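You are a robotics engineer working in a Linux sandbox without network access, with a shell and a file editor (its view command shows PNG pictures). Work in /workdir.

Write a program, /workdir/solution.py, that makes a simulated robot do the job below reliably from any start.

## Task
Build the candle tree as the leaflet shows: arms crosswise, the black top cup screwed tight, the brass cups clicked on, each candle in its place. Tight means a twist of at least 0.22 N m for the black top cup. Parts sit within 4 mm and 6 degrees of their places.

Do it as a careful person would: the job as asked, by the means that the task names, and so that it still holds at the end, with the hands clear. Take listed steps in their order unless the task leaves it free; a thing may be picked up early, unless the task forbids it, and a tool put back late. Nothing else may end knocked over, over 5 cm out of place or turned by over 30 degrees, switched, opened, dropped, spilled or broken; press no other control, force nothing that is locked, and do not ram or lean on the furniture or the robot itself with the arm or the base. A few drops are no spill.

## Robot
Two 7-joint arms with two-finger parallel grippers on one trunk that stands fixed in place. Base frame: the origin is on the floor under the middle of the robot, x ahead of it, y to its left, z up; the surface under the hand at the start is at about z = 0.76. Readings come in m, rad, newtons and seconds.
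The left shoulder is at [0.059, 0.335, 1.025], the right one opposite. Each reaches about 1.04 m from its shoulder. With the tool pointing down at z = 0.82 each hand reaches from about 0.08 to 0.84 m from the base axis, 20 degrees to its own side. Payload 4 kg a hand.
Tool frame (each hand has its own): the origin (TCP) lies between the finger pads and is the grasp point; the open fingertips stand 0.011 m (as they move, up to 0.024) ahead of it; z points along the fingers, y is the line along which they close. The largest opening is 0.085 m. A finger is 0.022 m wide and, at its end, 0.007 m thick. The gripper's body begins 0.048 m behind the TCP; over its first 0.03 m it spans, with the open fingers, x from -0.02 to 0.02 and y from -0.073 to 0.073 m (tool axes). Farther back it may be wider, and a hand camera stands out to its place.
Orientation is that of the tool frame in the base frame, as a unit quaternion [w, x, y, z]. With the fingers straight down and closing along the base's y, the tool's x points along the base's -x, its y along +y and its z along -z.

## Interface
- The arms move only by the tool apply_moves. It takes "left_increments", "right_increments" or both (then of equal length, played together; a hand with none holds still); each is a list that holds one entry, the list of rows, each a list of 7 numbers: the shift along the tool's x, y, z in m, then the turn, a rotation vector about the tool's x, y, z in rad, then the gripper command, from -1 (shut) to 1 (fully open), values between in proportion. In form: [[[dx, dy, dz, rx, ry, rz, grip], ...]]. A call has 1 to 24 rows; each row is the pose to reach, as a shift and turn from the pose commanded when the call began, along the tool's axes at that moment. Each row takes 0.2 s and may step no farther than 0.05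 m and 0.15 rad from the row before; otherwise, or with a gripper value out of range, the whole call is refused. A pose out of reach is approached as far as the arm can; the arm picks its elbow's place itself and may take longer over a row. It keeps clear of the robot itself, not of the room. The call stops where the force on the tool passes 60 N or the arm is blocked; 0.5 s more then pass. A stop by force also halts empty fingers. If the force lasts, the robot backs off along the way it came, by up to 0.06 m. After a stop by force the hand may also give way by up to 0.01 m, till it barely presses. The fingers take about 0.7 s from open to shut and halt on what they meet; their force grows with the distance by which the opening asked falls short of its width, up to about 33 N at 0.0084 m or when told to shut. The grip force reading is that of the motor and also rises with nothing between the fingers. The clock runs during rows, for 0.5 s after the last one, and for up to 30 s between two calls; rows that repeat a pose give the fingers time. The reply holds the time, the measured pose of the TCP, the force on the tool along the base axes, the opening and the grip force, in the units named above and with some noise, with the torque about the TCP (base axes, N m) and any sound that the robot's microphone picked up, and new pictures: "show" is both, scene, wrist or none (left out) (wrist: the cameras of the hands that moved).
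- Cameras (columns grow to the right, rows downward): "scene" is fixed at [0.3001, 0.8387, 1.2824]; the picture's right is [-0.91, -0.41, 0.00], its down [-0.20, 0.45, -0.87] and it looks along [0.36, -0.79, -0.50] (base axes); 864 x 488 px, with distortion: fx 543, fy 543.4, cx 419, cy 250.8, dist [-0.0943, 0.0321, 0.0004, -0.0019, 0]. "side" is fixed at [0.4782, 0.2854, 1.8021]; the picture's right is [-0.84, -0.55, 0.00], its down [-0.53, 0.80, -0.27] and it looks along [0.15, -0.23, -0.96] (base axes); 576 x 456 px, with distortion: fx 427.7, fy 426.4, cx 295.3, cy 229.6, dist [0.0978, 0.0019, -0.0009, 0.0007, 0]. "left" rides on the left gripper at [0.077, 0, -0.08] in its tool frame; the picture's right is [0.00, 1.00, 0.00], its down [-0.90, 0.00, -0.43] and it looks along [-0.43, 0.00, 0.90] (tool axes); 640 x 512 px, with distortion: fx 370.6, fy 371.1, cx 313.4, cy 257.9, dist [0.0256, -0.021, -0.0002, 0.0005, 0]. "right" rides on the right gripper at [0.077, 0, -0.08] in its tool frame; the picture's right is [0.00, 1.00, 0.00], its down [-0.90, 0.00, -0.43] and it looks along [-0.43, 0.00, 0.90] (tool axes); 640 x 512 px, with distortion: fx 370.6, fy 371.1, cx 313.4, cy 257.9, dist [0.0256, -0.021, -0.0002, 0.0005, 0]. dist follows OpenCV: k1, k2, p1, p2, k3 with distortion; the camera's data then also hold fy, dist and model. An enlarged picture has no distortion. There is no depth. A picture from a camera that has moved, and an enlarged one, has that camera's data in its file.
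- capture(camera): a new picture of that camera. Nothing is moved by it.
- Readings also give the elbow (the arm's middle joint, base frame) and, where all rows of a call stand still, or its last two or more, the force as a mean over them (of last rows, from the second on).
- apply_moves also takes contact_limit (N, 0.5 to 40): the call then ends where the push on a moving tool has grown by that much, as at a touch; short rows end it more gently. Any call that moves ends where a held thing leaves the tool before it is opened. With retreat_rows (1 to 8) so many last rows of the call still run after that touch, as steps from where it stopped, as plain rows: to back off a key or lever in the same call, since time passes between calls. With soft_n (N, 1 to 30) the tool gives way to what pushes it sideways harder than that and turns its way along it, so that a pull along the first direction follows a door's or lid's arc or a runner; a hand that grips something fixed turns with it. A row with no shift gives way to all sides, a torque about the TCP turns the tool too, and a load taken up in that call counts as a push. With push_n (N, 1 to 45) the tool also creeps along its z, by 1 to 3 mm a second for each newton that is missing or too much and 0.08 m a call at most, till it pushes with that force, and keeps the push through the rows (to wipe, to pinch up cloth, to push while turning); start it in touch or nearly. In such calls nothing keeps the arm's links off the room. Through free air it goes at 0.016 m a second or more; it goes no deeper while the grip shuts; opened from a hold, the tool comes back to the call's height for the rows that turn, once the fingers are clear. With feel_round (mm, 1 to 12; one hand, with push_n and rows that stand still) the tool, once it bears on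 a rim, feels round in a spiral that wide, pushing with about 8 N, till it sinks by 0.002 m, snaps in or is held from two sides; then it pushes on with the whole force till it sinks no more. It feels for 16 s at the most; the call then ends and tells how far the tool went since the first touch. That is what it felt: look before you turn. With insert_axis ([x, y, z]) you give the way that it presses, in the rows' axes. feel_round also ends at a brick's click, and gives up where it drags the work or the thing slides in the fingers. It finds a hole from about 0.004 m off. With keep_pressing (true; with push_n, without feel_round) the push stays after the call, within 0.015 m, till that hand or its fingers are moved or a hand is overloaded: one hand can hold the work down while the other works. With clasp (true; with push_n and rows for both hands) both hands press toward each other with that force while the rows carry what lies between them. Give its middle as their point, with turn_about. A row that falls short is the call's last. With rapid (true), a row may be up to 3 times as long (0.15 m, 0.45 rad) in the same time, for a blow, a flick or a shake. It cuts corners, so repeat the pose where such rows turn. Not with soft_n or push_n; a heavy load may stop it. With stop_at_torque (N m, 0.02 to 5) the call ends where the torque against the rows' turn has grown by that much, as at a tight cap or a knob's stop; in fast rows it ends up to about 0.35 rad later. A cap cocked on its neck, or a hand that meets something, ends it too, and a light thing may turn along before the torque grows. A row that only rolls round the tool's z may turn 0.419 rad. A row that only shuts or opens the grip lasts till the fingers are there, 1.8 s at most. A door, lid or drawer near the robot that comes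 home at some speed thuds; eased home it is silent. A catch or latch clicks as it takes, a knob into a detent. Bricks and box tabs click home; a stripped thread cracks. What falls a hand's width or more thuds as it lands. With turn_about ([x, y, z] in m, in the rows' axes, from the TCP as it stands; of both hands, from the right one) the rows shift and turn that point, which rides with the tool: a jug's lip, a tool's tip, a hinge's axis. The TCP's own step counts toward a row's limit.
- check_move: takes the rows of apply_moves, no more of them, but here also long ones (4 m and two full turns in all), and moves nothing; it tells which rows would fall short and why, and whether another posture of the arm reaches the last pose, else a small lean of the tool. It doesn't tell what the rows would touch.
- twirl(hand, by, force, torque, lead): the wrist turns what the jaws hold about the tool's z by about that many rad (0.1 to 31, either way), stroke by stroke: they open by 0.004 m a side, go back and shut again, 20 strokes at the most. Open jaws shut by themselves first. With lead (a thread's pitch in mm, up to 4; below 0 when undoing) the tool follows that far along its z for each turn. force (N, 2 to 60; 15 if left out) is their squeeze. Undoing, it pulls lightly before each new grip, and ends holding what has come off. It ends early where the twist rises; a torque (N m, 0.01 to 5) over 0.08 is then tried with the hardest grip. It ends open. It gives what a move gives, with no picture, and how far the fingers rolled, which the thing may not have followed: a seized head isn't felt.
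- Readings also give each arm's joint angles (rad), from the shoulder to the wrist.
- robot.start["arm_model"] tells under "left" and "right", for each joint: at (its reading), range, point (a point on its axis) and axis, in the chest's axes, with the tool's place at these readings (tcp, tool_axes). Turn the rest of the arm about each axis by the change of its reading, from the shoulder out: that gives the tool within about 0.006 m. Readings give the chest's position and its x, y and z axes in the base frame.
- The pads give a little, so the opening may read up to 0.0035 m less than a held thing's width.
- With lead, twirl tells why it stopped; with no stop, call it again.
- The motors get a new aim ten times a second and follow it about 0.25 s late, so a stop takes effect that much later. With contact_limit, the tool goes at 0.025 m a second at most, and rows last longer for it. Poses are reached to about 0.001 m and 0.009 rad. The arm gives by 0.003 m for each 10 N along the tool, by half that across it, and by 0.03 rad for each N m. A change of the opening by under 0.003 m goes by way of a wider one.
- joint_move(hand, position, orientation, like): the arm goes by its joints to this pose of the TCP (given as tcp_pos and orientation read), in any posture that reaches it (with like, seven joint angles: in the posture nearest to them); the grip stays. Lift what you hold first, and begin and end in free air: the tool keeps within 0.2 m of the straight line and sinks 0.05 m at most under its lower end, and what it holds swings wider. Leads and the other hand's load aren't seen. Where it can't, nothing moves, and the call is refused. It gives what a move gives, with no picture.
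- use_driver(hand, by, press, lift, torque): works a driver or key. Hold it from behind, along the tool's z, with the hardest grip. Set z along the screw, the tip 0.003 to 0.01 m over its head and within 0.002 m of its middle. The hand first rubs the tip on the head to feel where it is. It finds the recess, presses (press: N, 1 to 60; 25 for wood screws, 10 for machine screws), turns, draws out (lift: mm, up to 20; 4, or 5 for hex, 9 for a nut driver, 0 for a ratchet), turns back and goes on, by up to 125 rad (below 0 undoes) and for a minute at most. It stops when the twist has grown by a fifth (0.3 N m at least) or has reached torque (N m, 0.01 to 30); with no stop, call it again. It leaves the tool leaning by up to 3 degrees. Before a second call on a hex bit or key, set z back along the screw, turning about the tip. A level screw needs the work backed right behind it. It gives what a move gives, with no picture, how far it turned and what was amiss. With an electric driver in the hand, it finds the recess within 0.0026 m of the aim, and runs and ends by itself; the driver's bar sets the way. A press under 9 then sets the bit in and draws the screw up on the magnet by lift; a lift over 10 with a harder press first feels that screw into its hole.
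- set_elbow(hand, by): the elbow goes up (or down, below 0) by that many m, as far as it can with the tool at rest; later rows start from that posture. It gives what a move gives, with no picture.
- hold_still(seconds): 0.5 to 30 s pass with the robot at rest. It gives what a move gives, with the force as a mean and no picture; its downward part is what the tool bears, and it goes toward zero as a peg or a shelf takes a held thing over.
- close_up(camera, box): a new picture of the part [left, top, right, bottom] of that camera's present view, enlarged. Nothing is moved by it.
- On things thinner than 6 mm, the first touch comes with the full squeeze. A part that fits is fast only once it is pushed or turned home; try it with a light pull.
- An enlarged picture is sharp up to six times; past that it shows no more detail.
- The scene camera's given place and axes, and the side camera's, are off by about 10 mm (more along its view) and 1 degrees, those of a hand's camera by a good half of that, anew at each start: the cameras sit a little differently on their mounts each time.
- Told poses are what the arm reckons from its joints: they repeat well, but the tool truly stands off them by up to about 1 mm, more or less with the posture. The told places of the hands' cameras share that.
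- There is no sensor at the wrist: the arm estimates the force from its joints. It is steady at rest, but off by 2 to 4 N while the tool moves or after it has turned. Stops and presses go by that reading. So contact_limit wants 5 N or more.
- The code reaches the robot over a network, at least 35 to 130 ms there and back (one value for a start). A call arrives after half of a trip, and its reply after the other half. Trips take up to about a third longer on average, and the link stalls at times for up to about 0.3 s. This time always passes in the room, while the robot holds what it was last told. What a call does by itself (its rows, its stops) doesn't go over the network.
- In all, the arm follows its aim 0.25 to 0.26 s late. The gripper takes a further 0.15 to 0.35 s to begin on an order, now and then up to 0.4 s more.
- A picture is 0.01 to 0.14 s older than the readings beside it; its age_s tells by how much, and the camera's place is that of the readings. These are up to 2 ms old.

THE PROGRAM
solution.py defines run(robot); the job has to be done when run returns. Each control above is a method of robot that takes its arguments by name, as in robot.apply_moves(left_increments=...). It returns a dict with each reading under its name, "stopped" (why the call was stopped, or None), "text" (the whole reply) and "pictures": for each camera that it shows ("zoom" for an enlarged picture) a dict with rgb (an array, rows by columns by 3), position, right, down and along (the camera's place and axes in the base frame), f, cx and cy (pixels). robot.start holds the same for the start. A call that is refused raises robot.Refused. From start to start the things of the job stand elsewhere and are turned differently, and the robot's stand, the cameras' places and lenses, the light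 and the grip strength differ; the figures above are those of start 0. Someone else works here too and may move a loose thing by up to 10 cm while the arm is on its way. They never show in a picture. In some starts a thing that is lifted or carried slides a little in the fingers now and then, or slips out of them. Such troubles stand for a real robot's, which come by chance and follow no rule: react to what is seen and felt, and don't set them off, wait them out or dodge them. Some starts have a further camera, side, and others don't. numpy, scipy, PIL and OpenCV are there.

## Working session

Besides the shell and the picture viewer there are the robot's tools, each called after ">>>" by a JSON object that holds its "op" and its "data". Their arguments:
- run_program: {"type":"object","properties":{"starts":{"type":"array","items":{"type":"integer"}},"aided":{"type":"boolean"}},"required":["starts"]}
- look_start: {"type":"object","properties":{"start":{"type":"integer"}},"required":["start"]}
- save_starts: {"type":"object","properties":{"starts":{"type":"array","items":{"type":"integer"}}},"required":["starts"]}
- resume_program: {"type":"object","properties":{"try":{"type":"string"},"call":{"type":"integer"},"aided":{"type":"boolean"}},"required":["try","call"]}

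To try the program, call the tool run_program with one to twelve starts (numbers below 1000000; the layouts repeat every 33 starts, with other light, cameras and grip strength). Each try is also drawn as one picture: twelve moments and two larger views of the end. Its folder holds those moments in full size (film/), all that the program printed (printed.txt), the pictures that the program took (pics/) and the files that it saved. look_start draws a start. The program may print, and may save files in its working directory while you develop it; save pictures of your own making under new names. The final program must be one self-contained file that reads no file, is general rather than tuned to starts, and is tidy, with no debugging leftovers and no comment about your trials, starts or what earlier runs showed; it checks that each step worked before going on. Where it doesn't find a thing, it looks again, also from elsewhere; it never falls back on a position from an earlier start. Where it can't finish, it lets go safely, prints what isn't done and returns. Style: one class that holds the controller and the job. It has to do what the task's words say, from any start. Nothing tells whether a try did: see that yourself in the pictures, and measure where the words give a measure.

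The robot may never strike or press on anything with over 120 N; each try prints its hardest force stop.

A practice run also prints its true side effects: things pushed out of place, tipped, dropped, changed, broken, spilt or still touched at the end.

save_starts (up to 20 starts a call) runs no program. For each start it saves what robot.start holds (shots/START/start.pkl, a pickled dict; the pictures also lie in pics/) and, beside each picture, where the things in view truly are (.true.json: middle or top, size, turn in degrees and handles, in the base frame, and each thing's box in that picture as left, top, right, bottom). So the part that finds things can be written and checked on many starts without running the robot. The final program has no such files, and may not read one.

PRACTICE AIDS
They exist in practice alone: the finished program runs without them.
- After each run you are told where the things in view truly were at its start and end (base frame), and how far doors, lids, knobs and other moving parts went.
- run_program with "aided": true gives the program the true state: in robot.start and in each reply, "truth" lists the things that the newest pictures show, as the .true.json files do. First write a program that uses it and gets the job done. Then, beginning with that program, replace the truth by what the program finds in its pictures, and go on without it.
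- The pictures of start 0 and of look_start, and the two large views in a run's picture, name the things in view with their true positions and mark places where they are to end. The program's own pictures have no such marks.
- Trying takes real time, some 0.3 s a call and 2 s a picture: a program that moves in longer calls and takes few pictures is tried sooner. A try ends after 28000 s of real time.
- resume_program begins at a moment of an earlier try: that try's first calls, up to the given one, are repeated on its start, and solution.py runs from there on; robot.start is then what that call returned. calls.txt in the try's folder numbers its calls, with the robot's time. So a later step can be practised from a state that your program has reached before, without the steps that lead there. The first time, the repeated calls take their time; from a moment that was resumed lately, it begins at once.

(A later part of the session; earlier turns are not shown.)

```bash
cd /workdir && ls && ls runs | tail -30 && wc -l src/*.py && cat src/a_geom.py src/b_parts.py
```

```text
ba.pkl
cams.pkl
found.pkl
lib0.py
log.txt
pics
runs
shots
solution.py
src
src_v1
start0
survey_prog.py
sv
tools
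v
world
018_start28
018_start29
018_start30
018_start31
018_start32
019_start15
019_start19
019_start28
019_start29
020_start21
021_start21
022_start21
022_start3
023_start21
023_start3
023_start4
023_start5
024_start3
025_start33
025_start34
025_start35
025_start40
025_start42
025_start44
025_start45
025_start46
025_start49
025_start52
025_start58
025_start63
  171 src/a_geom.py
   68 src/b_parts.py
  363 src/c_vision.py
   86 src/d_map.py
  290 src/e_plan.py
  706 src/f_job.py
 1684 total
"""Builds the candle tree of the leaflet with two arms and their hand cameras."""
from contextlib import suppress
from functools import cache
from itertools import product
from types import SimpleNamespace as Record

import cv2
import numpy as np
from scipy.spatial.transform import Rotation

UP = np.array([0.0, 0.0, 1.0])
MM = 0.001
TABLE = 0.76


# ---------------------------------------------------------------------------------------------
# Poses (4 x 4 matrices)
# ---------------------------------------------------------------------------------------------

def norm(vectors):
    return np.linalg.norm(vectors, axis=-1)


def unit(vectors):
    return vectors / (norm(vectors)[..., None] + 1e-12)


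def turn(vector):
    return Rotation.from_rotvec(np.array(vector, float)).as_matrix()


def turn_of(matrix):
    return Rotation.from_matrix(matrix[..., :3, :3]).as_rotvec()


def pose_of(position=(0, 0, 0), axes=np.eye(3)):
    pose = np.eye(4)
    pose[:3, :3], pose[:3, 3] = axes, position
    return pose


def inverse(pose):
    return np.linalg.inv(pose)


def placed(pose, points):
    return np.asarray(points) @ pose[:3, :3].T + pose[:3, 3]


def shifted(pose, shift):
    return pose_of(shift) @ pose


def turned(pose, vector, about):
    axes = turn(vector)
    return pose_of(about - axes @ about, axes) @ pose


def spin(angle):
    return pose_of(axes=turn(UP * angle))


def heading(vector):
    return np.arctan2(vector[..., 1], vector[..., 0])


def on_table(pose):
    return pose_of((*pose[:2, 3], TABLE)) @ spin(heading(pose[:3, 0]))


def wrapped(angle, period=2 * np.pi):
    return (angle + period / 2) % period - period / 2


def lean(pose):
    return np.arccos(np.clip(pose[2, 2], -1, 1))


def swing(start, end):
    """The shortest turn that takes one direction to another."""
    axis = np.cross(start, end)
    return unit(axis) * np.arctan2(norm(axis), start @ end)


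# ---------------------------------------------------------------------------------------------
# Shapes
# ---------------------------------------------------------------------------------------------

def solid(profile, creases=(), core=(0, 0), at=(0, 0), facets=16, weight=1, hollow=False):
    """A profile of (radius, height) in mm, swept round a rectangle, as samples of its edges."""
    profile = np.array(profile, float)
    angles = (np.arange(4)[:, None] + np.linspace(0, 1, facets + 1)).ravel() * np.pi / 2
    hubs = np.repeat([(1, 1), (-1, 1), (-1, -1), (1, -1)], facets + 1, 0) * core + at
    if not any(core):
        angles = np.arange(4 * facets) * np.pi / 2 / facets
        hubs = hubs[:len(angles)]
    spokes = np.stack([np.cos(angles), np.sin(angles), 0 * angles], 1)
    mesh = (np.pad(hubs, ((0, 0), (0, 1)))[:, None] + spokes[:, None] * profile[:, :1]
            + UP * profile[:, 1:])
    slopes = unit(np.diff(profile, axis=0))
    faces = unit(spokes + np.roll(spokes, -1, 0))[:, None] * slopes[:, 1:] - UP * slopes[:, :1]
    edges = []
    for k in range(len(mesh)):
        for j in range(len(slopes)):
            if j and slopes[j - 1, 0] * slopes[j, 1] > slopes[j - 1, 1] * slopes[j, 0]:
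                edges.append((mesh[k - 1, j], mesh[k, j], *faces[k - 1, j - 1:j + 1], j in creases))
            if slopes[j, 1] > 0.1:
                edges.append((mesh[k, j], mesh[k, j + 1], faces[k - 1, j], faces[k, j], False))
    samples = []
    for start, end, one, other, crease in edges:
        length = norm(end - start)
        count = int(np.ceil(length / 2.5))
        samples += [[*(start + (end - start) * (i + 0.5) / count) * MM, *(end - start) / length,
                     *one, *other, crease, weight * length / count] for i in range(count)]
    section = np.zeros((600, 300), np.uint8)
    if not hollow:
        cv2.fillPoly(section, [np.int32(np.round((profile + [0, 1]) * 4))], 1)
    return Record(edges=np.array(samples), core=np.array(core) * MM, at=np.r_[at, 0] * MM,
                  section=cv2.erode(section, np.ones((3, 3))) > 0)


def within(solids, points):
    """Which of the points, given in the shape's own frame, lie in its material."""
    found = np.zeros(points.shape[:-1], bool)
    for body in solids:
        x, y, z = np.moveaxis(points - body.at, -1, 0)
        radius = np.hypot(np.maximum(abs(x) - body.core[0], 0), np.maximum(abs(y) - body.core[1], 0))
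        found |= body.section[np.clip(z * 4000 + 4.5, 0, 599).astype(int),
                              np.minimum(radius * 4000 + 0.5, 299).astype(int)]
    return found


def shape(*solids, reversible=False, **facts):
    edges = np.vstack([body.edges for body in solids])
    low, high = edges[:, :3].min(0), edges[:, :3].max(0)
    grid = np.stack(np.meshgrid(*map(np.arange, low, high, [2 * MM] * 3)), -1).reshape(-1, 3)
    middle = UP * high[2] / 2
    return Record(solids=solids, edges=edges, skin=np.r_[edges[:, :3], grid[within(solids, grid)]],
                  height=high[2], middle=middle, reach=norm(edges[:, :3] - middle).max(),
                  reversible=reversible, **facts)


def assembly(parts):
    """Upright parts, square to each other, as one shape. Those with play only hide the others."""
    solids = []
    for part in parts:
        axes = part.pose[:3, :3]
        for body in part.form.solids:
            edges = body.edges[:0 if part.form.sort in ("bead", "candle") else None].copy()
            edges[:, :12] = (edges[:, :12].reshape(-1, 3) @ axes.T).reshape(-1, 12)
            edges[:, :3] += part.pose[:3, 3]
            solids.append(Record(edges=edges, core=np.abs(axes[:2, :2] @ body.core),
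                                 at=placed(part.pose, body.at), section=body.section))
    return shape(*solids, sort="base", name="tree")


def outline(form, pose, eye):
    """Visible edge points of a shape, their outward normals, lengths and which are silhouette."""
    eye = placed(inverse(pose), eye)
    edges = form.edges
    rays = unit(eye - edges[:, :3])
    front = (rays[:, None] * edges[:, 6:12].reshape(-1, 2, 3)).sum(2) > 0
    rim = front[:, 0] != front[:, 1]
    keep = np.flatnonzero(rim | front.all(1) & (edges[:, 12] > 0))
    steps = np.geomspace(0.8 * MM, max(50 * MM, 0.8 * form.height), 24)[:, None]
    keep = keep[~within(form.solids, edges[keep, None, :3] + rays[keep, None] * steps).any(1)]
    edges = edges[keep]
    normals = unit(np.cross(edges[:, 3:6], rays[keep]))
    normals *= np.sign((normals * (edges[:, 6:9] + edges[:, 9:12])).sum(1) + 1e-9)[:, None]
    lengths = edges[:, 13] * norm(np.cross(edges[:, 3:6], rays[keep]))
    return placed(pose, edges[:, :3]), normals @ pose[:3, :3].T, lengths, rim[keep]
from a_geom import *  #-


def bead(outside, rings, **facts):
    top = outside[-1][1]
    bore = [(6.3, top / 2), (6.3, 2), (7.8, 0)]
    profile = bore + outside + [(radius, top - level) for radius, level in bore[::-1]]
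    creases = [index for ring in rings for index in (ring, len(profile) - 1 - ring)]
    return shape(solid(profile, creases), sort="bead", **facts)


def cup(outside, **facts):
    profile = [(0, 0), *outside, (14, 12), (14, 30), (12.1, 30), (10.6, 27), (10.6, 12), (0, 12)]
    return shape(solid(profile, (4, 6, 7)), sort="cup", width=28 * MM, **facts)


def candle(colour):
    profile = [(0, 0), (9, 0), (10.2, 2), (10.2, 66), (8.1, 71.5), (2.4, 76.3), (0, 76.3)]
    return shape(solid(profile, facets=10), sort="candle", colour=colour, radius=10.2 * MM,
                 width=20.4 * MM, name=colour + " candle")


def arm(span, name):
    bar = solid([(0, 0), (7.2, 0), (7.2, 10), (0, 10)], (2,), (span + 6.6, 6.6), facets=5)
    hole = solid([(1, 10), (0, 10), (0, 0)], (1,), (4.35, 4.35), facets=1, weight=2, hollow=True)
    studs = [solid([(0, 10), (3, 10), (3, 18), (0, 18)], (2,), at=(x, 0), facets=5, weight=3)
             for x in (-span, span)]
    return shape(bar, hole, *studs, sort="arm", colour="walnut", radius=14 * MM, width=28 * MM,
                 span=span * MM, name=name)


BASE = shape(solid([(0, 0), (70, 0), (70, 9.3), (68.6, 10.5), (12, 22), (0, 22)], facets=24),
             solid([(0, 24), (0, 124)], core=(4, 4), facets=1),
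             solid([(3.6, 140.5), (3.05, 142), (0, 142)], (1,), facets=6),
             sort="base", colour="slate", radius=70 * MM, width=8 * MM, name="base")
POST = shape(*BASE.solids[1:], sort="base", radius=20 * MM, name="post")
GREEN_BEAD = bead([(18.3, 0), (19.9, 3.2), (20, 13), (12, 30)], (1, 2, 3), colour="green",
                  radius=20 * MM, width=40 * MM, name="green bead")
RED_BEAD = bead([(11, 0), (17, 6), (19.5, 13), (19.5, 23), (17, 30), (11, 36)], (1, 2, 3),
                colour="red", radius=19.5 * MM, width=39 * MM, name="red bead", reversible=True)
WHITE_BEAD = bead([(11.5, 0), (13, 2), (13, 24), (11.5, 26)], (1, 2), colour="white",
                  radius=13 * MM, width=26 * MM, name="white bead", reversible=True)
LONG_ARM, SHORT_ARM = arm(98, "long arm"), arm(60, "short arm")
TOP_CUP = cup([(9, 0), (9, 9.5), (15.2, 9.5), (17.5, 12)], colour="black", radius=17.5 * MM,
              name="black top cup")
BRASS_CUP = cup([(8.5, 0), (8.5, 9.5), (18.5, 9.5), (21, 12)], colour="brass", radius=21 * MM,
                name="brass cup")
GREEN_CANDLE, WHITE_CANDLE, RED_CANDLE = candle("green"), candle("white"), candle("red")


def fingertip(opening):
    """How far the fingertips stand ahead of the TCP."""
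    return np.interp(opening, (0, 0.03, 0.04, 0.055, 0.07, 0.085),
                     (0.0243, 0.0235, 0.0224, 0.02, 0.0163, 0.0111))


def finger_boxes(opening):
    """Pad, finger and knuckle of the finger on the tool's +y side, as pairs of corners."""
    inner, tip = opening / 2, fingertip(opening)
    knuckle = 0.062 + 0.13 * opening
    return [((-0.011, inner, tip - 0.038), (0.011, inner + 0.007, tip)),
            ((-0.008, inner + 0.007, tip - 0.038), (0.008, inner + 0.013, tip - 0.005)),
            ((-0.014, inner + 0.002, tip - 0.06), (0.014, inner + 0.032, tip - 0.038)),
            ((-0.02, 0.0, -0.095), (0.02, knuckle, tip - 0.058))]


def corners(low, high):
    return np.stack(np.meshgrid(*zip(low, high)), -1).reshape(-1, 3)
```

```bash
cd /workdir && cat src/e_plan.py
```

```text
from d_map import *  #-


# ---------------------------------------------------------------------------------------------
# Planning
# ---------------------------------------------------------------------------------------------

SHOULDERS = {"left": np.array([0.06, 0.335, 1.025]), "right": np.array([0.06, -0.335, 1.025])}
UPPER_ARM, FOREARM, WRIST_TO_TOOL = 0.4208, 0.3143, 0.3095
WIDE_OPEN, HALF_PAD = 0.085, 0.011
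PITCH, THREAD = 1.25 * MM / (2 * np.pi), 5 * MM
SPINS = np.array([spin(angle) for angle in np.arange(24) * np.pi / 12])
HAND_BOXES = [((-0.02, -0.04, -0.078), (0.02, 0.04, -0.048)),
              ((-0.036, -0.04, -0.165), (0.036, 0.04, -0.082)),
              ((-0.042, -0.042, -0.36), (0.042, 0.042, -0.165)),
              ((0.064, -0.013, -0.118), (0.099, 0.013, -0.082)),
              ((0.036, -0.012, -0.13), (0.07, 0.012, -0.105)),
              ((-0.055, -0.017, -0.122), (-0.036, 0.017, -0.084)),
              ((0.036, -0.045, -0.165), (0.08, 0.045, -0.143))]


def facing(azimuth, tilt):
    """Tool axes with the camera on the side of an azimuth and the fingers tilted toward it."""
    return turn(UP * azimuth) @ turn((0, -tilt, 0)) @ np.diag([1.0, -1, -1])


def perch(eye, azimuth=0.0):
    """The tool pose that puts a hand's camera at a place, looking straight down."""
    return pose_of(eye, facing(azimuth, 0.448)) @ pose_of(-MOUNT[:3, 3])


def bearing(side, points):
    return heading(points - SHOULDERS[side])


def twist_of(side, tools):
    """How far the wrist is rolled from having its camera on the side away from the shoulder."""
    ahead = np.arctan2(tools[..., 1, 0] + tools[..., 0, 1], tools[..., 0, 0] - tools[..., 1, 1])
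    return wrapped(ahead - bearing(side, tools[..., :3, 3]))


def strain(side, tools):
    """How awkward tool poses, and the way straight up from them, are for an arm."""
    pointing, twist = tools[..., :3, 2], np.abs(twist_of(side, tools))
    cost = np.where((twist > 2.6) | (pointing[..., 2] > -0.28), np.inf, 0.15 * twist ** 2)
    for height in (tools[..., 2, 3], np.maximum(tools[..., 2, 3] + 0.05, TABLE + 0.17)):
        wrist = tools[..., :3, 3] + UP * (height - tools[..., 2, 3])[..., None]
        reach = wrist - WRIST_TO_TOOL * pointing - SHOULDERS[side]
        far, along = norm(reach), unit(reach)
        inner = np.clip((FOREARM ** 2 + far ** 2 - UPPER_ARM ** 2) / (2 * FOREARM * far), -1, 1)
        upward = unit(UP - along * along[..., 2:]) * np.sqrt(1 - inner ** 2)[..., None]
        bend = np.arccos(np.clip(((along * inner[..., None] - upward) * pointing).sum(-1), -1, 1))
        cost = (cost + np.interp(far, (0.27, 0.36, 0.68, 0.728), (1, 0, 0, 1), np.inf, np.inf)
                + np.interp(bend, (0, 0.4, 1.6, 1.92), (0.4, 0, 0, 1), right=np.inf))
    return cost


def box_skin(boxes, step):
    skins = []
    for low, high in boxes:
        counts = np.int32(np.ceil(np.subtract(high, low) / step)) + 1
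        grid = np.stack(np.meshgrid(*map(np.linspace, low, high, counts)), -1).reshape(-1, 3)
        skins.append(grid[((grid == low) | (grid == high)).any(1)])
    return np.vstack(skins)


@cache
def hand_skin(opening, width):
    """Points on the fingers as they shut from an opening to a width, and on the rest of a hand."""
    *finger, knuckle = finger_boxes(opening)
    finger = box_skin(finger, 0.0056) + UP * (fingertip(width) - fingertip(opening))
    knuckle = box_skin([knuckle], 0.014)
    slant = opening / 2 + 0.85 * (fingertip(opening) - 0.012 - knuckle[:, 2])
    knuckle[:, 1] = np.minimum(knuckle[:, 1], slant)
    return (np.r_[finger, finger * (1, -1, 1)],
            np.r_[knuckle, knuckle * (1, -1, 1), box_skin(HAND_BOXES, 0.016)])


def scene_of(ground, parts):
    """The heights that fingers, the hand's body and a travelling hand have to stay over."""
    heights = with_parts(ground, parts) + np.float32(TABLE)
    spread = {radius: grown(heights, radius) for radius in (1, 2, 4, 7, 11)}
    return Record(heights=heights, travel=spread[11] + 0.022,
                  fingers=np.dstack([spread[radius] + 0.001 for radius in (1, 2, 4, 7)]),
                  body=np.dstack([spread[radius] + 0.0015 * radius for radius in (4, 7, 11)]))


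def crowding(scene, tools, grip):
    """How near tool poses come to other things; infinite where they touch."""
    cost = np.zeros(len(tools))
    checks = zip(hand_skin(grip.gape, grip.width), (scene.fingers, scene.body),
                 ((np.inf, 3, 1, 0.3), (np.inf, 1.5, 0.4)))
    for points, heights, fines in checks:
        for index in np.flatnonzero(np.isfinite(cost)):
            at = placed(tools[index], points)
            cost[index] += np.where((heights[cells_of(at)] > at[:, 2:]).any(0), fines, 0).max()
    return cost


def grips(form, firm):
    """Ways to hold a part: the tool's pose in the part's frame, and what speaks against it.

    Each is given by the tool's tilt from the part's axis, the height of the pads' lowest corner
    and their offset from the axis (mm). Only firm ones will do for fitting the part.
    """
    def grip(tilt, low, offset, cost, width=form.width, gape=None, azimuth=0.0):
        axes = facing(azimuth, tilt)
        touch = offset * MM, 0, low * MM + HALF_PAD * np.abs(axes[2]).sum()
        return Record(pose=pose_of(touch - axes[:, 2] * (fingertip(width) - HALF_PAD), axes),
                      width=width, gape=gape or max(width + 0.013, 2 * form.radius + 0.008),
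                      cost=cost)

    tilts = [0.3, 0.55, 0.78, 1, 1.25] + ([] if firm else [1.57, 1.85, 2.15, 2.4])
    tilts = [0] + tilts + [-tilt for tilt in tilts]
    if form.sort == "arm":
        span = form.span / MM
        found = [grip(tilt, low, offset, abs(tilt - 0.55) + 0.6 * (low - 2) + 0.015 * abs(offset))
                 for tilt, low, offset in product(tilts, (2, 3.5), np.linspace(18 - span, span - 18, 7))
                 if abs(tilt) < 1.1]
        if not firm:
            found += [grip(tilt, 11.5, end, 1.5 + abs(tilt - 0.3), 0.006, 0.02, azimuth)
                      for tilt, end, azimuth in product(tilts, (span, -span), heading(SPINS[::6, 0]))
                      if abs(tilt) < 0.8]
        return found
    lows = {"bead": (2.5, 5), "cup": (14.5,), "candle": (32, 42, 23)}[form.sort]
    found = []
    for tilt, (rank, low), shy in product(tilts, enumerate((10, 4) if form.reversible else lows),
                                          (0, 4.5, 8)):
        cost = abs(tilt - 0.6)
        if form.sort == "candle":
            cost = np.interp(tilt, (-1.25, 0, 0.3, 0.55, 1, 2.4), (1.5, 0.1, 0, 1.2, 0.6, 1))
        if tilt or not shy:
            found.append(grip(tilt, low, -shy * np.sign(tilt), cost + 0.2 * rank + 0.12 * shy))
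    if form.sort == "candle" and not firm:
        for tilt, low, depth, roll in product(tilts, (22, 8), (6, 3.5), (0, 0.09, -0.09)):
            shy = HALF_PAD / MM * (abs(np.sin(tilt)) + abs(np.cos(tilt))) - depth
            if abs(tilt) > 0.7:
                found.append(grip(tilt, low, -shy * np.sign(tilt), 5 - 0.5 * depth - 0.02 * low,
                                  gape=form.width + 0.006))
                found[-1].pose = spin(roll) @ found[-1].pose
    return found


def symmetries(form):
    """The turns of a part that leave it as it looks."""
    if form.sort == "arm":
        return SPINS[::12]
    over = turned(np.eye(4), (np.pi, 0, 0), form.middle)
    return np.r_[SPINS, over @ SPINS] if form.reversible else SPINS


def rated(scene, tools, grip):
    """For each arm the cost of each tool pose."""
    strains = np.array([strain(side, tools) for side in SHOULDERS])
    within_reach = np.isfinite(strains).any(0)
    strains[:, within_reach] += crowding(scene, tools[within_reach], grip)
    return strains


def covered(scene, part):
    points = placed(part.pose, part.form.skin)
    return np.mean(scene.heights[cells_of(points)] > points[:, 2].max() + 0.005) > 0.03


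def access(scene, part, firm):
    """The least cost of having a hand on a part."""
    if covered(scene, part):
        return np.inf
    return min(grip.cost + rated(scene, part.pose @ symmetries(part.form) @ grip.pose, grip).min()
               for grip in grips(part.form, firm))


def transfers(scene, part, goals, grips, sweep=0):
    """Ways to take a part and set it down in one of some poses, best first.

    With sweep, the hand must be free to go on through so many of the poses before that one.
    """
    found = []
    for grip in [] if covered(scene, part) else grips:
        picks, puts = part.pose @ symmetries(part.form) @ grip.pose, goals @ grip.pose
        at_pick = rated(scene, picks, grip)
        if np.isfinite(at_pick).any():
            for side, taking, setting in zip(SHOULDERS, at_pick, rated(scene, puts, grip)):
                setting = np.max([np.roll(setting, back) for back in range(sweep + 1)], 0)
                rolls = np.abs(twist_of(side, picks)[:, None] - twist_of(side, puts))
                total = grip.cost + taking[:, None] + setting + 0.1 * rolls
                pick, put = np.unravel_index(total.argmin(), total.shape)
                found.append(Record(cost=total[pick, put], side=side, part=part, grip=grip,
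                                    pick=picks[pick], goal=goals[put]))
    return sorted((each for each in found if each.cost < np.inf), key=lambda each: each.cost)


def best_stroke(scene, form, seat):
    """The arm, grip, first azimuth and angle of the longest easy turn of a cup on the tree."""
    found = []
    for grip in grips(form, True):
        costs = rated(scene, pose_of(seat) @ SPINS @ grip.pose, grip)
        for (side, cost), first in product(zip(SHOULDERS, costs), range(len(SPINS))):
            worst = np.maximum.accumulate(cost[first - np.arange(17)])
            found += [(grip.cost + worst[count] + 12 / count, side, grip, first, count)
                      for count in range(1, len(worst))]
    _, side, grip, first, count = min(found, key=lambda each: each[0])
    return side, grip, first * np.pi / 12, count * np.pi / 12


def displacement(before, after):
    """The least movement that takes a part from one of its poses to another."""
    axis = 0 if before.form.sort == "arm" else 2
    one, other = before.pose[:3, axis], after.pose[:3, axis]
    tilt = turned(np.eye(4), swing(one, other * np.sign(one @ other)), middle_of(before))
    return shifted(tilt, middle_of(after) - middle_of(before))


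def raised(scene, tool, points, least=0.0):
    """A tool pose, lifted till the points that ride with it are clear of everything."""
    at = placed(tool, points)
    return shifted(tool, UP * max(least, (scene.travel[cells_of(at)] - at[:, 2]).max()))


def route(scene, side, start, end, points):
    """Poses that lead up, over everything in the way, and down again."""
    def tip_of(tool):
        return swing(-UP, tool[:3, 2])

    way = []
    for share in np.linspace(0, 1, 29):
        position, tip, twist = ((1 - share) * one + share * other for one, other in (
            (start[:3, 3], end[:3, 3]), (tip_of(start), tip_of(end)),
            (twist_of(side, start), twist_of(side, end))))
        tool = pose_of(position, turn(tip) @ facing(bearing(side, position) + twist, 0))
        way.append(raised(scene, tool, points))
    needs = np.array([tool[2, 3] for tool in way])
    needs = np.array([needs[max(k - 3, 0):k + 4].max() for k in range(0, len(way), 4)])
    arch = np.minimum(np.maximum.accumulate(needs), np.maximum.accumulate(needs[::-1])[::-1])
    way = [shifted(tool, UP * (height - tool[2, 3])) for tool, height in zip(way[::4], arch)]
    return way + [end]


def free_spots(scene, area, part, centre):
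    """Level places with room all round, near a part but apart from it and from the tree."""
    uneven = grown(scene.heights, 1) - shrunk(scene.heights, 1) > 0.002
    room, airy = (CELL * cv2.distanceTransform(np.uint8(~mask), cv2.DIST_L2, 5)
                  for mask in (uneven, scene.heights > TABLE + 0.02))
    away = norm(PLACES - middle_of(part)[:2])
    merit = (np.minimum(room, part.form.reach + 0.02) + np.minimum(airy, 0.1) - 0.08 * away
             - 0.3 * np.maximum(PLACES[..., 0] - 0.6, 0))
    merit[~area | (np.minimum(room, airy) < 0.022) | (away < 0.03)
          | (norm(PLACES - centre[:2]) < 0.17)] = -1
    spots = []
    while len(spots) < 6 and merit.max() > -1:
        cell = np.unravel_index(merit.argmax(), MAP_SIZE)
        spots.append(np.r_[PLACES[cell], scene.heights[cell]])
        merit[norm(PLACES - PLACES[cell]) < 0.07] = -1
    return spots


def resting_poses(scene, form, spot, lying):
    """Poses in which a part stands on a level place, or lies on it crosswise to the robot."""
    poses = pose_of(spot) @ SPINS
    if lying:
        tip = np.pi / 2 + (np.arctan2(form.radius - 0.014, 0.018) if form.sort == "cup" else 0)
        tipped = [pose_of(spot, turn((side * tip, 0, 0))) @ pose_of(-form.middle) for side in (1, -1)]
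        sunk = spot[2] - underside(Record(form=form, pose=tipped[0]))
        poses = np.vstack([shifted(pose, UP * sunk) @ SPINS for pose in tipped])
    under = [cells_of(placed(pose, form.edges[::5, :3])) for pose in poses]
    return poses[[scene.fingers[cells][:, 2].max() - scene.heights[cells].min() < 0.003
                  for cells in under]]


def done(place):
    return place.filled and place.fast


def places_on_tree():
    """The leaflet's steps: for each part its pose on the base and how far it sinks into place."""
    def place(form, x, y, z, depth, angle=0.0):
        return Record(form=form, local=pose_of(np.array([x, y, z]) * MM) @ spin(angle),
                      depth=depth * MM, filled=False, fast=form.sort != "cup", turned=0.0,
                      setbacks=0)

    studs = [(98, 0, 62), (-98, 0, 62), (0, 60, 108), (0, -60, 108)]
    return [[place(GREEN_BEAD, 0, 0, 22, 120)],
            [place(LONG_ARM, 0, 0, 52, 90)],
            [place(RED_BEAD, 0, 0, 62, 80)],
            [place(SHORT_ARM, 0, 0, 98, 44, np.pi / 2)],
            [place(WHITE_BEAD, 0, 0, 108, 34)],
            [place(TOP_CUP, 0, 0, 134, 8)],
            [place(BRASS_CUP, *stud, 8) for stud in studs],
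            [place(GREEN_CANDLE if x else WHITE_CANDLE, x, y, z + 12, 18) for x, y, z in studs]
            + [place(RED_CANDLE, 0, 0, 146, 18)]]
```

```bash
cd /workdir && sed -n 1,420p src/f_job.py
```

```text
from e_plan import *  #-


class Trouble(Exception):
    """Something isn't as the robot expected it."""


class OutOfReach(Trouble):
    """An arm stopped short of its aim without meeting anything."""


class CandleTreeBuilder:
    """The controller and the job."""

    def __init__(self, robot):
        self.robot = robot
        self.reading = robot.start
        self.hands = {side: Record(side=side, opening=WIDE_OPEN, grip=None, load=None, parked=False,
                                   mount=MOUNT, mount_trust=0.0) for side in SHOULDERS}
        for hand in self.hands.values():
            hand.aim = self.tool(hand)
        self.steps = places_on_tree()
        self.places = sum(self.steps, [])
        self.tree = self.ground = self.area = None
        self.loose, self.doubted = [], []
        self.surveys = 0

    # -----------------------------------------------------------------------------------------
    # Moving
    # -----------------------------------------------------------------------------------------

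    def tool(self, hand):
        w, x, y, z = self.reading[hand.side + "_orientation"]
        return pose_of(self.reading[hand.side + "_tcp_pos"],
                       Rotation.from_quat([x, y, z, w]).as_matrix())

    def width(self, hand):
        return self.reading[hand.side + "_width"]

    def rows(self, hand, poses):
        rows, last = [], np.zeros(3)
        for step in inverse(hand.aim) @ poses:
            short = turn_of(step)
            last = min(short, short - 2 * np.pi * unit(short), key=lambda each: norm(each - last))
            rows.append(np.r_[step[:3, 3], last, 2 * hand.opening / WIDE_OPEN - 1].tolist())
        return {hand.side + "_increments": [rows]}

    def go(self, hand, *poses, pace=0.04, turn_pace=0.14, rest=1, **how):
        """Moves straight from pose to pose; tells whether nothing stopped it."""
        steps = []
        for start, end in zip((hand.aim, *poses), poses):
            shift, rotation = end[:3, 3] - start[:3, 3], turn_of(end @ inverse(start))
            count = int(max(norm(shift) / pace, norm(rotation) / turn_pace)) + 1
            steps += [shifted(turned(start, share * rotation, start[:3, 3]), share * shift)
                      for share in np.arange(1, count + 1) / count]
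        steps += steps[-1:] * rest
        hand.parked = False
        for batch in np.array_split(steps, -(-len(steps) // 22)):
            self.reading = self.robot.apply_moves(**self.rows(hand, batch), **how)
            text, tool = self.reading["text"], self.tool(hand)
            lags = norm(batch[:, :3, 3] - tool[:3, 3])
            halted = self.reading["stopped"] or "out of reach" in text or lags[-1] > 0.018
            if "row's line" in text:
                hand.aim = pose_of(tool[:3, 3], batch[lags.argmin(), :3, :3])
            else:
                hand.aim = tool if halted or "push_n" in how else batch[-1]
            if hand.load:
                hand.load.clicked |= "snap" in text
                if self.width(hand) < 0.55 * hand.grip.width:
                    name, hand.load = hand.load.form.name, None
                    raise Trouble(f"the {name} slipped out of the fingers")
            if halted:
                return False
        return True

    def settle(self, hand, goal, tolerance):
        """Goes to a pose nearby and corrects what the arm lags behind its aim."""
        self.go(hand, goal)
        for _ in range(4):
            tool = self.tool(hand)
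            if norm((goal[:3, 3] - tool[:3, 3]) * (1, 1, 0.5)) < tolerance:
                break
            lag = turn(0.3 * turn_of(tool @ inverse(goal)))
            hand.aim = pose_of(0.7 * tool[:3, 3] + 0.3 * goal[:3, 3], lag @ goal[:3, :3])
            self.go(hand, goal, rest=0)
        if norm(goal[:3, 3] - self.tool(hand)[:3, 3]) > 3 * MM:
            raise Trouble(f"the {hand.side} hand didn't get to its aim")

    def set_fingers(self, hand, opening):
        hand.opening = opening
        self.go(hand, hand.aim, rest=2)

    def outfit(self, grip=None, load=None):
        """Points on a hand and on what it holds, in the tool's frame."""
        points = np.vstack(hand_skin(grip.gape, grip.width) if grip else hand_skin(WIDE_OPEN, 0.0))
        return np.r_[points, placed(load.pose, load.form.skin[::5])] if load else points

    def travel(self, hand, goal):
        """Takes a hand to a pose, over all that stands in the way."""
        way = route(self.scene(), hand.side, hand.aim, goal, self.outfit(hand.grip, hand.load))
        if not self.go(hand, way[0], *way, rest=2):
            if "out of reach" in self.reading["text"]:
                raise OutOfReach(f"the {hand.side} arm came to its limits")
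            raise Trouble(f"the {hand.side} hand was held up on its way")

    def rise(self, hand):
        """Lifts a hand clear of everything; with a load, only so long as that comes freely."""
        guard = {"contact_limit": 12} if hand.load else {}
        return self.go(hand, self.over(hand, hand.aim, 0.03), pace=0.02, **guard)

    def over(self, hand, pose, least=0.0):
        """The lowest pose over another at which a hand is clear of everything."""
        return raised(self.scene(), pose, self.outfit(hand.grip, hand.load), least)

    def contorted(self, hand, limit):
        joints = np.abs(self.reading[hand.side + "_joint angles"])
        return max(joints[0], joints[2], joints[4] - 0.5, joints[6] - 0.5) > limit

    def park(self, hand):
        """Takes a hand out of the way, and its arm out of a contorted posture."""
        if hand.parked:
            return
        rest = perch((0.55, 1.7 * SHOULDERS[hand.side][1], TABLE + 0.42))
        with suppress(OutOfReach):
            self.travel(hand, rest)
        if self.contorted(hand, 1.2) or not np.allclose(hand.aim, rest):
            if hand.aim[2, 3] < rest[2, 3] - 0.01:
                self.go(hand, shifted(hand.aim, UP * (rest[2, 3] - hand.aim[2, 3])))
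            x, y, z, w = Rotation.from_matrix(rest[:3, :3]).as_quat().tolist()
            with suppress(self.robot.Refused):
                self.reading = self.robot.joint_move(
                    hand=hand.side, position=rest[:3, 3].tolist(), orientation=[w, x, y, z],
                    like=[0, 0.3, 0, 1.6, 0, 0.8, 0])
                hand.aim = self.tool(hand) if self.reading["stopped"] else rest
        if not np.allclose(hand.aim, rest, atol=0.1):
            raise Trouble(f"the {hand.side} hand didn't get out of the way")
        hand.parked = True

    def enlist(self, side):
        """Gives the table over to one hand."""
        for hand in self.hands.values():
            if hand.side != side or self.contorted(hand, 2.0):
                self.park(hand)
        return self.hands[side]

    # -----------------------------------------------------------------------------------------
    # Looking
    # -----------------------------------------------------------------------------------------

    def built(self, frame=None, places=None):
        """The base and the parts on it."""
        frame = self.tree if frame is None else frame
        places = [place for place in self.places if place.filled] if places is None else places
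        return [Record(form=BASE, pose=frame)] + [Record(form=place.form, pose=frame @ place.local)
                                                  for place in places]

    def scene(self, without=None):
        if self.ground is None:
            return scene_of(np.full(MAP_SIZE, 0.22, np.float32), [])
        others = [part for part in self.loose if part is not without]
        return scene_of(self.ground, self.built() + others)

    def look(self, hand, point=None, radius=None):
        """A view from a hand's camera, enlarged round a point if one is given."""
        tool = self.tool(hand)
        if point is None:
            picture = self.robot.capture(camera=hand.side)["pictures"][hand.side]
        else:
            camera = Record(pose=tool @ hand.mount, lens=hand.lens)
            depth = max((point - camera.pose[:3, 3]) @ camera.pose[:3, 2], 0.05)
            half = hand.size * np.clip(radius * hand.lens[0, 0] / depth / hand.size[1], 0.085, 0.49)
            middle = np.clip(project(camera, point), half, hand.size - half)
            box = np.r_[middle - half, middle + half].astype(int).tolist()
            picture = self.robot.close_up(camera=hand.side, box=box)["pictures"]["zoom"]
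        return situate(view_of(picture), hand.mount, tool, self.width(hand), hand.tone)

    def look_at(self, hand, part):
        """An enlarged view of a part, without the pixels of what stands before it."""
        middle = middle_of(part)
        view = self.look(hand, middle, part.form.reach + 0.012)
        eye, foot = view.pose[:3, 3], underside(part)
        for other in self.built() + self.loose:
            for body in other.form.solids if norm(middle_of(other) - middle) > MM else []:
                points = placed(other.pose, body.edges[:, :3])
                nearer = norm(points - eye).min() < norm(middle - eye)
                if nearer and points[:, 2].max() > foot + 9 * MM:
                    points[:, 2] = np.maximum(points[:, 2], foot)
                    paint(view.clear, view, points, 0)
        return view

    def sight(self, hand, part):
        """Where a part is, seen from where the hand is; None if it isn't about where it should."""
        view = self.look_at(hand, part)
        seen = refit(part, view, (4, 4, 1, 0.05, 0.05, 0.05))
        view.mask = np.uint8(tinted(part.form.colour, view, view.levels[0]))
        log("   sight cover %.2f" % cover(seen, view))  #d
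        shows = seen.quality > 0.7 or seen.quality > 0.3 and cover(seen, view) > 0.1
        return seen if shows else None

    def circle(self, middle, distance):
        """Takes a camera to three places round a point; yields its hand at each."""
        side = min(SHOULDERS, key=lambda side: abs(norm(middle - SHOULDERS[side]) - 0.58)
                   + 0.1 * self.hands[side].parked)
        hand, azimuth, scene = self.enlist(side), bearing(side, middle), self.scene()
        hand.opening, hand.grip = WIDE_OPEN, None
        for offset in ((-0.15, 0.5, 1), (-0.48, 0, 1), (-0.15, -0.5, 1)):
            eyes = middle + np.arange(distance, 0.4, 0.01)[:, None] * (turn(UP * azimuth) @ offset)
            poses = np.array([raised(scene, perch(eye, azimuth), self.outfit()) for eye in eyes])
            costs = np.minimum(strain(side, poses), 3) + 10 * poses[:, 2, 3] - eyes[:, 2]
            with suppress(OutOfReach):
                self.travel(hand, poses[costs.argmin()])
            yield hand

    def examine(self, part):
        """Settles from near by how a part lies."""
        views = [self.look_at(hand, part)
                 for hand in self.circle(middle_of(part), 0.15 + 0.8 * part.form.reach)]
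        angle = heading(part.pose[:3, 0 if part.form.sort == "arm" else 2])
        others = attitudes(part.form, middle_of(part), angle, lean(part.pose) > 0.5)
        seen = best_fit(part.form, [part.pose] + others, views)
        seen = fit(part.form, seen.pose, views, (1.5, 1, 0.8), (3, 3, 3, 0.2, 0.2, 0.2))
        if seen.quality < 0.3:
            self.miss(part)
        part.pose, part.sure = at_rest(seen), True

    def miss(self, part):
        self.doubted.append(part)
        raise Trouble(f"the {part.form.name} isn't where it was seen")

    def in_place(self, place):
        """Whether a part shows at its place on the tree, from at least two of three sides."""
        part = Record(form=place.form, pose=self.tree @ place.local)
        return sum(bool(self.sight(hand, part)) for hand in self.circle(middle_of(part), 0.17)) > 1

    def measure_post(self):
        """Finds which way the square post is turned, and picks the long arm's direction."""
        middle = self.tree[:3, 3] + 0.09 * UP
        views = [self.look(hand, middle, 0.032) for hand in self.circle(middle, 0.17)]
        spread = (3, 3, 0.5, 0.002, 0.002, 0.15)
        place = fit(POST, self.tree, views, (4, 3, 2), spread).pose
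        tries = [fit(POST, place @ spin(angle), views, (1, 0.7, 0.5, 0.4), spread)
                 for angle in np.arange(10) * np.pi / 20]
        frame = on_table(max(tries, key=lambda each: each.evidence).pose)
        self.tree = min(frame, frame @ spin(np.pi / 2), key=self.awkwardness)

    def awkwardness(self, frame):
        """How hard a tree's studs are to reach, and how much it overhangs loose parts."""
        *rest, cups, _ = self.steps
        scene = scene_of(self.ground, self.built(frame, sum(rest, [])))
        arm = Record(form=LONG_ARM, pose=frame)
        return (sum(min(access(scene, cup, True), 10) for cup in self.built(frame, cups)[1:])
                + sum(40 * max(0.06 - gap(arm, part), 0) for part in self.loose))

    def locate_tree(self, hand, point=None):
        """Corrects the tree's pose by a whole view, then by an enlarged one round a point."""
        form = assembly(self.built(np.eye(4), [place for place in self.places if done(place)]))
        looks = [(None, (6, 4, 3, 2, 1.2), (5, 5, 0.4, 0.002, 0.002, 0.05))]
        if point is not None:
            looks.append((point, (1.5, 1, 0.6, 0.4), (1, 1, 0.3, 0.001, 0.001, 0.005)))
        self.tree = on_table(self.tree)
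        for point, reaches, spread in looks:
            view = self.look(hand, point, 0.03)
            if hand.load:
                held = Record(form=hand.load.form, pose=view.tool @ hand.load.pose)
                view.clear[grown(shadow_of([held], view), 4) > 0] = 0
            if not self.has_arms():
                spread = (*spread[:5], 0.001)
            angles = (0, -0.1, -0.2, -0.3) if self.has_arms() and point is None else (0,)
            tries = [fit(form, self.tree @ spin(angle), [view], reaches, spread) for angle in angles]
            seen = max(tries, key=lambda each: each.evidence)
            note("locate_tree", self.tree, seen, view)  #d
            if seen.quality < 0.25 and point is None:
                raise Trouble("the tree isn't where it was")
            if seen.quality >= 0.25:
                self.tree = pose_of(seen.pose[:3, 3]) @ spin(heading(seen.pose[:3, 0]))

    def has_arms(self):
        return any(place.filled and place.form.sort == "arm" for place in self.places)

    def look_in_hand(self, hand):
        """Corrects the pose of the held part, which may have slid or swivelled in the fingers."""
        load, spread = hand.load, (5, 0.4, 5, 0.015, 0.15, 0.015)
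        view = self.look(hand, placed(self.tool(hand), middle_of(load)), load.form.reach + 0.008)
        view.pose = hand.mount
        seen = refit(load, view, spread)
        if seen.quality < 0.5:
            for angle, shift in product((0, 0.3, -0.3, 0.6, -0.6), (0, 0.008, -0.008)):
                guess = shifted(turned(load.pose, (0, angle, 0), 0.012 * UP), (shift, 0, shift))
                other = fit(load.form, guess, [view], (6, 5, 3, 2, 1.2, 0.8, 0.6), spread)
                seen = other if other.evidence > seen.evidence + 10 else seen
        note("look_in_hand", load.pose, seen, view)  #d
        if seen.quality < 0.2:
            raise Trouble(f"the {load.form.name} isn't held as it should be")
        load.pose = seen.pose

    def sweep(self, hand):
        """Views of a hand's half of the table from above, each time from other places."""
        ahead, aside = ((0, 0), (0.04, 0.09), (-0.03, -0.09))[self.surveys % 3]
        outward = np.sign(SHOULDERS[hand.side][1])
        hand.opening, hand.grip, views, tools = WIDE_OPEN, None, [], []
        for x, y in ((0.45, 0.5), (0.45, 0.3), (0.45, 0.1), (0.7, 0.1), (0.7, 0.3), (0.7, 0.5)):
            with suppress(OutOfReach):
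                self.travel(hand, perch((x + ahead, 0.02 + outward * y + aside, TABLE + 0.42)))
            views.append(view_of(self.robot.capture(camera=hand.side)["pictures"][hand.side]))
            tools.append(self.tool(hand))
        self.park(hand)
        if hand.mount_trust < 0.85:
            hand.mount, hand.mount_trust = find_mount(views)
            hand.lens, hand.size = views[0].lens, views[0].size
            hand.tone = np.median([tones(view.levels[3][:40]) for view in views], (0, 1, 2))
        return [situate(view, hand.mount, tool, WIDE_OPEN, hand.tone)
                for view, tool in zip(views, tools)]

    def find_tree(self, views):
        """Finds the base anew, and by its arms how it is turned."""
        poses = [on_table(base.pose) for base in find(BASE, views, 1, [])[:1] if base.rank > 0.15]
        if self.has_arms():
            form, yaw = assembly(self.built(np.eye(4))), heading(self.tree[:3, 0])
            poses = [self.tree] + [pose @ spin(yaw + angle) for pose in poses
                                   for angle in np.arange(-1.5, 1.6, 0.15)]
            tries = [fit(form, pose, best_views(views, Record(form=BASE, pose=pose), 3),
                         (8, 5, 3, 1.5), (8, 8, 0.4, 0.002, 0.002, 0.1)) for pose in poses]
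            poses = [on_table(max(tries, key=lambda each: each.quality).pose)]
        if not poses:
            raise Trouble("the base isn't to be seen")
        self.tree = poses[0]

    def find_loose(self, form, views, count):
        """The likeliest loose parts of a form; if some are lacking, also those on the base."""
        for foot in (BASE, POST):
            known = [Record(form=foot, pose=self.tree)] + self.built()[1:] + self.loose
            parts = [part for part in find(form, views, count, known) if part.rank > 0.2]
            if len(parts) >= count:
                break
        for part in parts:
            doubts = sum(other.form is form and norm(middle_of(other) - middle_of(part)) < 0.01
                         for other in self.doubted)
            part.pose, part.rank = at_rest(part), part.rank * 0.4 ** doubts
            part.sure = form.sort != "arm" and lean(part.pose) < 0.01 and part.rank > 0.4
        return sorted(parts, key=lambda part: -part.rank)[:count]

    def survey(self):
        """Finds the base, the loose parts and what else is on the table."""
        views = [view for hand in self.hands.values() for view in self.sweep(hand)]
        self.surveys += 1
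        self.find_tree(views)
        self.loose = []
        wanted = [place.form for place in self.places if not place.filled]
        for form in {form.name: form for form in wanted}.values():
            self.loose += self.find_loose(form, views, sum(each is form for each in wanted))
        self.ground, self.area = ground_of(views, self.built() + self.loose)
        if not self.has_arms():
            self.measure_post()

    # -----------------------------------------------------------------------------------------
    # Handling parts
    # -----------------------------------------------------------------------------------------

    def choose(self, ways):
        """The first of some transfers that an arm can follow from where it is."""
        ways = sorted(ways, key=lambda way: way.cost + 0.3 * self.hands[way.side].parked)[:16]
        for way in sorted(ways, key=lambda way: way.side != ways[0].side):
            hand, scene = self.enlist(way.side), self.scene(way.part)
            load = Record(form=way.part.form, pose=inverse(way.grip.pose))
            poses = (route(scene, way.side, hand.aim, way.pick, self.outfit(way.grip))
                     + route(scene, way.side, way.pick, way.goal @ way.grip.pose,
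                             self.outfit(way.grip, load)))
            if "short" not in self.robot.check_move(**self.rows(hand, poses))["text"]:
                return way
        return None

    def take(self, way):
        """Grips a loose part, looking at it from above and once more before the fingers shut."""
        hand, part, pick = self.enlist(way.side), way.part, way.pick
        hand.grip, hand.opening = way.grip, way.grip.gape
        self.travel(hand, self.over(hand, pick, 0.04))
        for height in (hand.aim[2, 3] - pick[2, 3], 0):
            seen = self.sight(hand, part) or self.miss(part)
            seen.pose = at_rest(seen)
            correction = displacement(part, seen)
            pick, part.pose = correction @ pick, correction @ part.pose
            if height:
                self.go(hand, shifted(pick, UP * height), shifted(pick, UP * MM), contact_limit=8)
                if self.short_of(hand, pick) > 4 * MM and not self.lower(hand, pick[2, 3], 0.003):
                    raise Trouble(f"the hand met something over the {part.form.name}")
        self.settle(hand, pick, MM)
        self.shut_on(hand, part.form)
        self.loose = [other for other in self.loose if other is not part]
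        return hand

    def shut_on(self, hand, form):
        self.set_fingers(hand, 0.0)
        if not -4.5 * MM < self.width(hand) - hand.grip.width < 3 * MM:
            raise Trouble(f"the fingers didn't get hold of the {form.name}")
        hand.load = Record(form=form, pose=inverse(hand.grip.pose), clicked=False)

    def let_go(self, hand):
        hand.load = None
        self.set_fingers(hand, hand.grip.gape)

    def set_down(self, hand, goal):
        """Lays the held part on the table."""
        self.travel(hand, self.over(hand, goal @ inverse(hand.load.pose), 0.02))
        with suppress(Trouble):
            self.look_in_hand(hand)
        part, put = Record(form=hand.load.form, pose=goal), goal @ inverse(hand.load.pose)
        self.settle(hand, shifted(put, 0.012 * UP), 1.5 * MM)
        for _ in range(2):
            if self.short_of(hand, put) > 2 * MM:
                self.lower(hand, put[2, 3] - 0.5 * MM, 0.002)
        self.let_go(hand)
        part.pose, part.sure = at_rest(part), part.form.sort != "arm" and lean(goal) < 0.01
        self.loose.append(part)
        self.rise(hand)

    def spare_poses(self, part):
        """Yields groups of poses for a part where there is room, the upright ones first."""
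        scene = self.scene(part)
        spots = free_spots(scene, self.area, part, self.tree[:3, 3])
        for lying, spot in product((False, True), spots):
```

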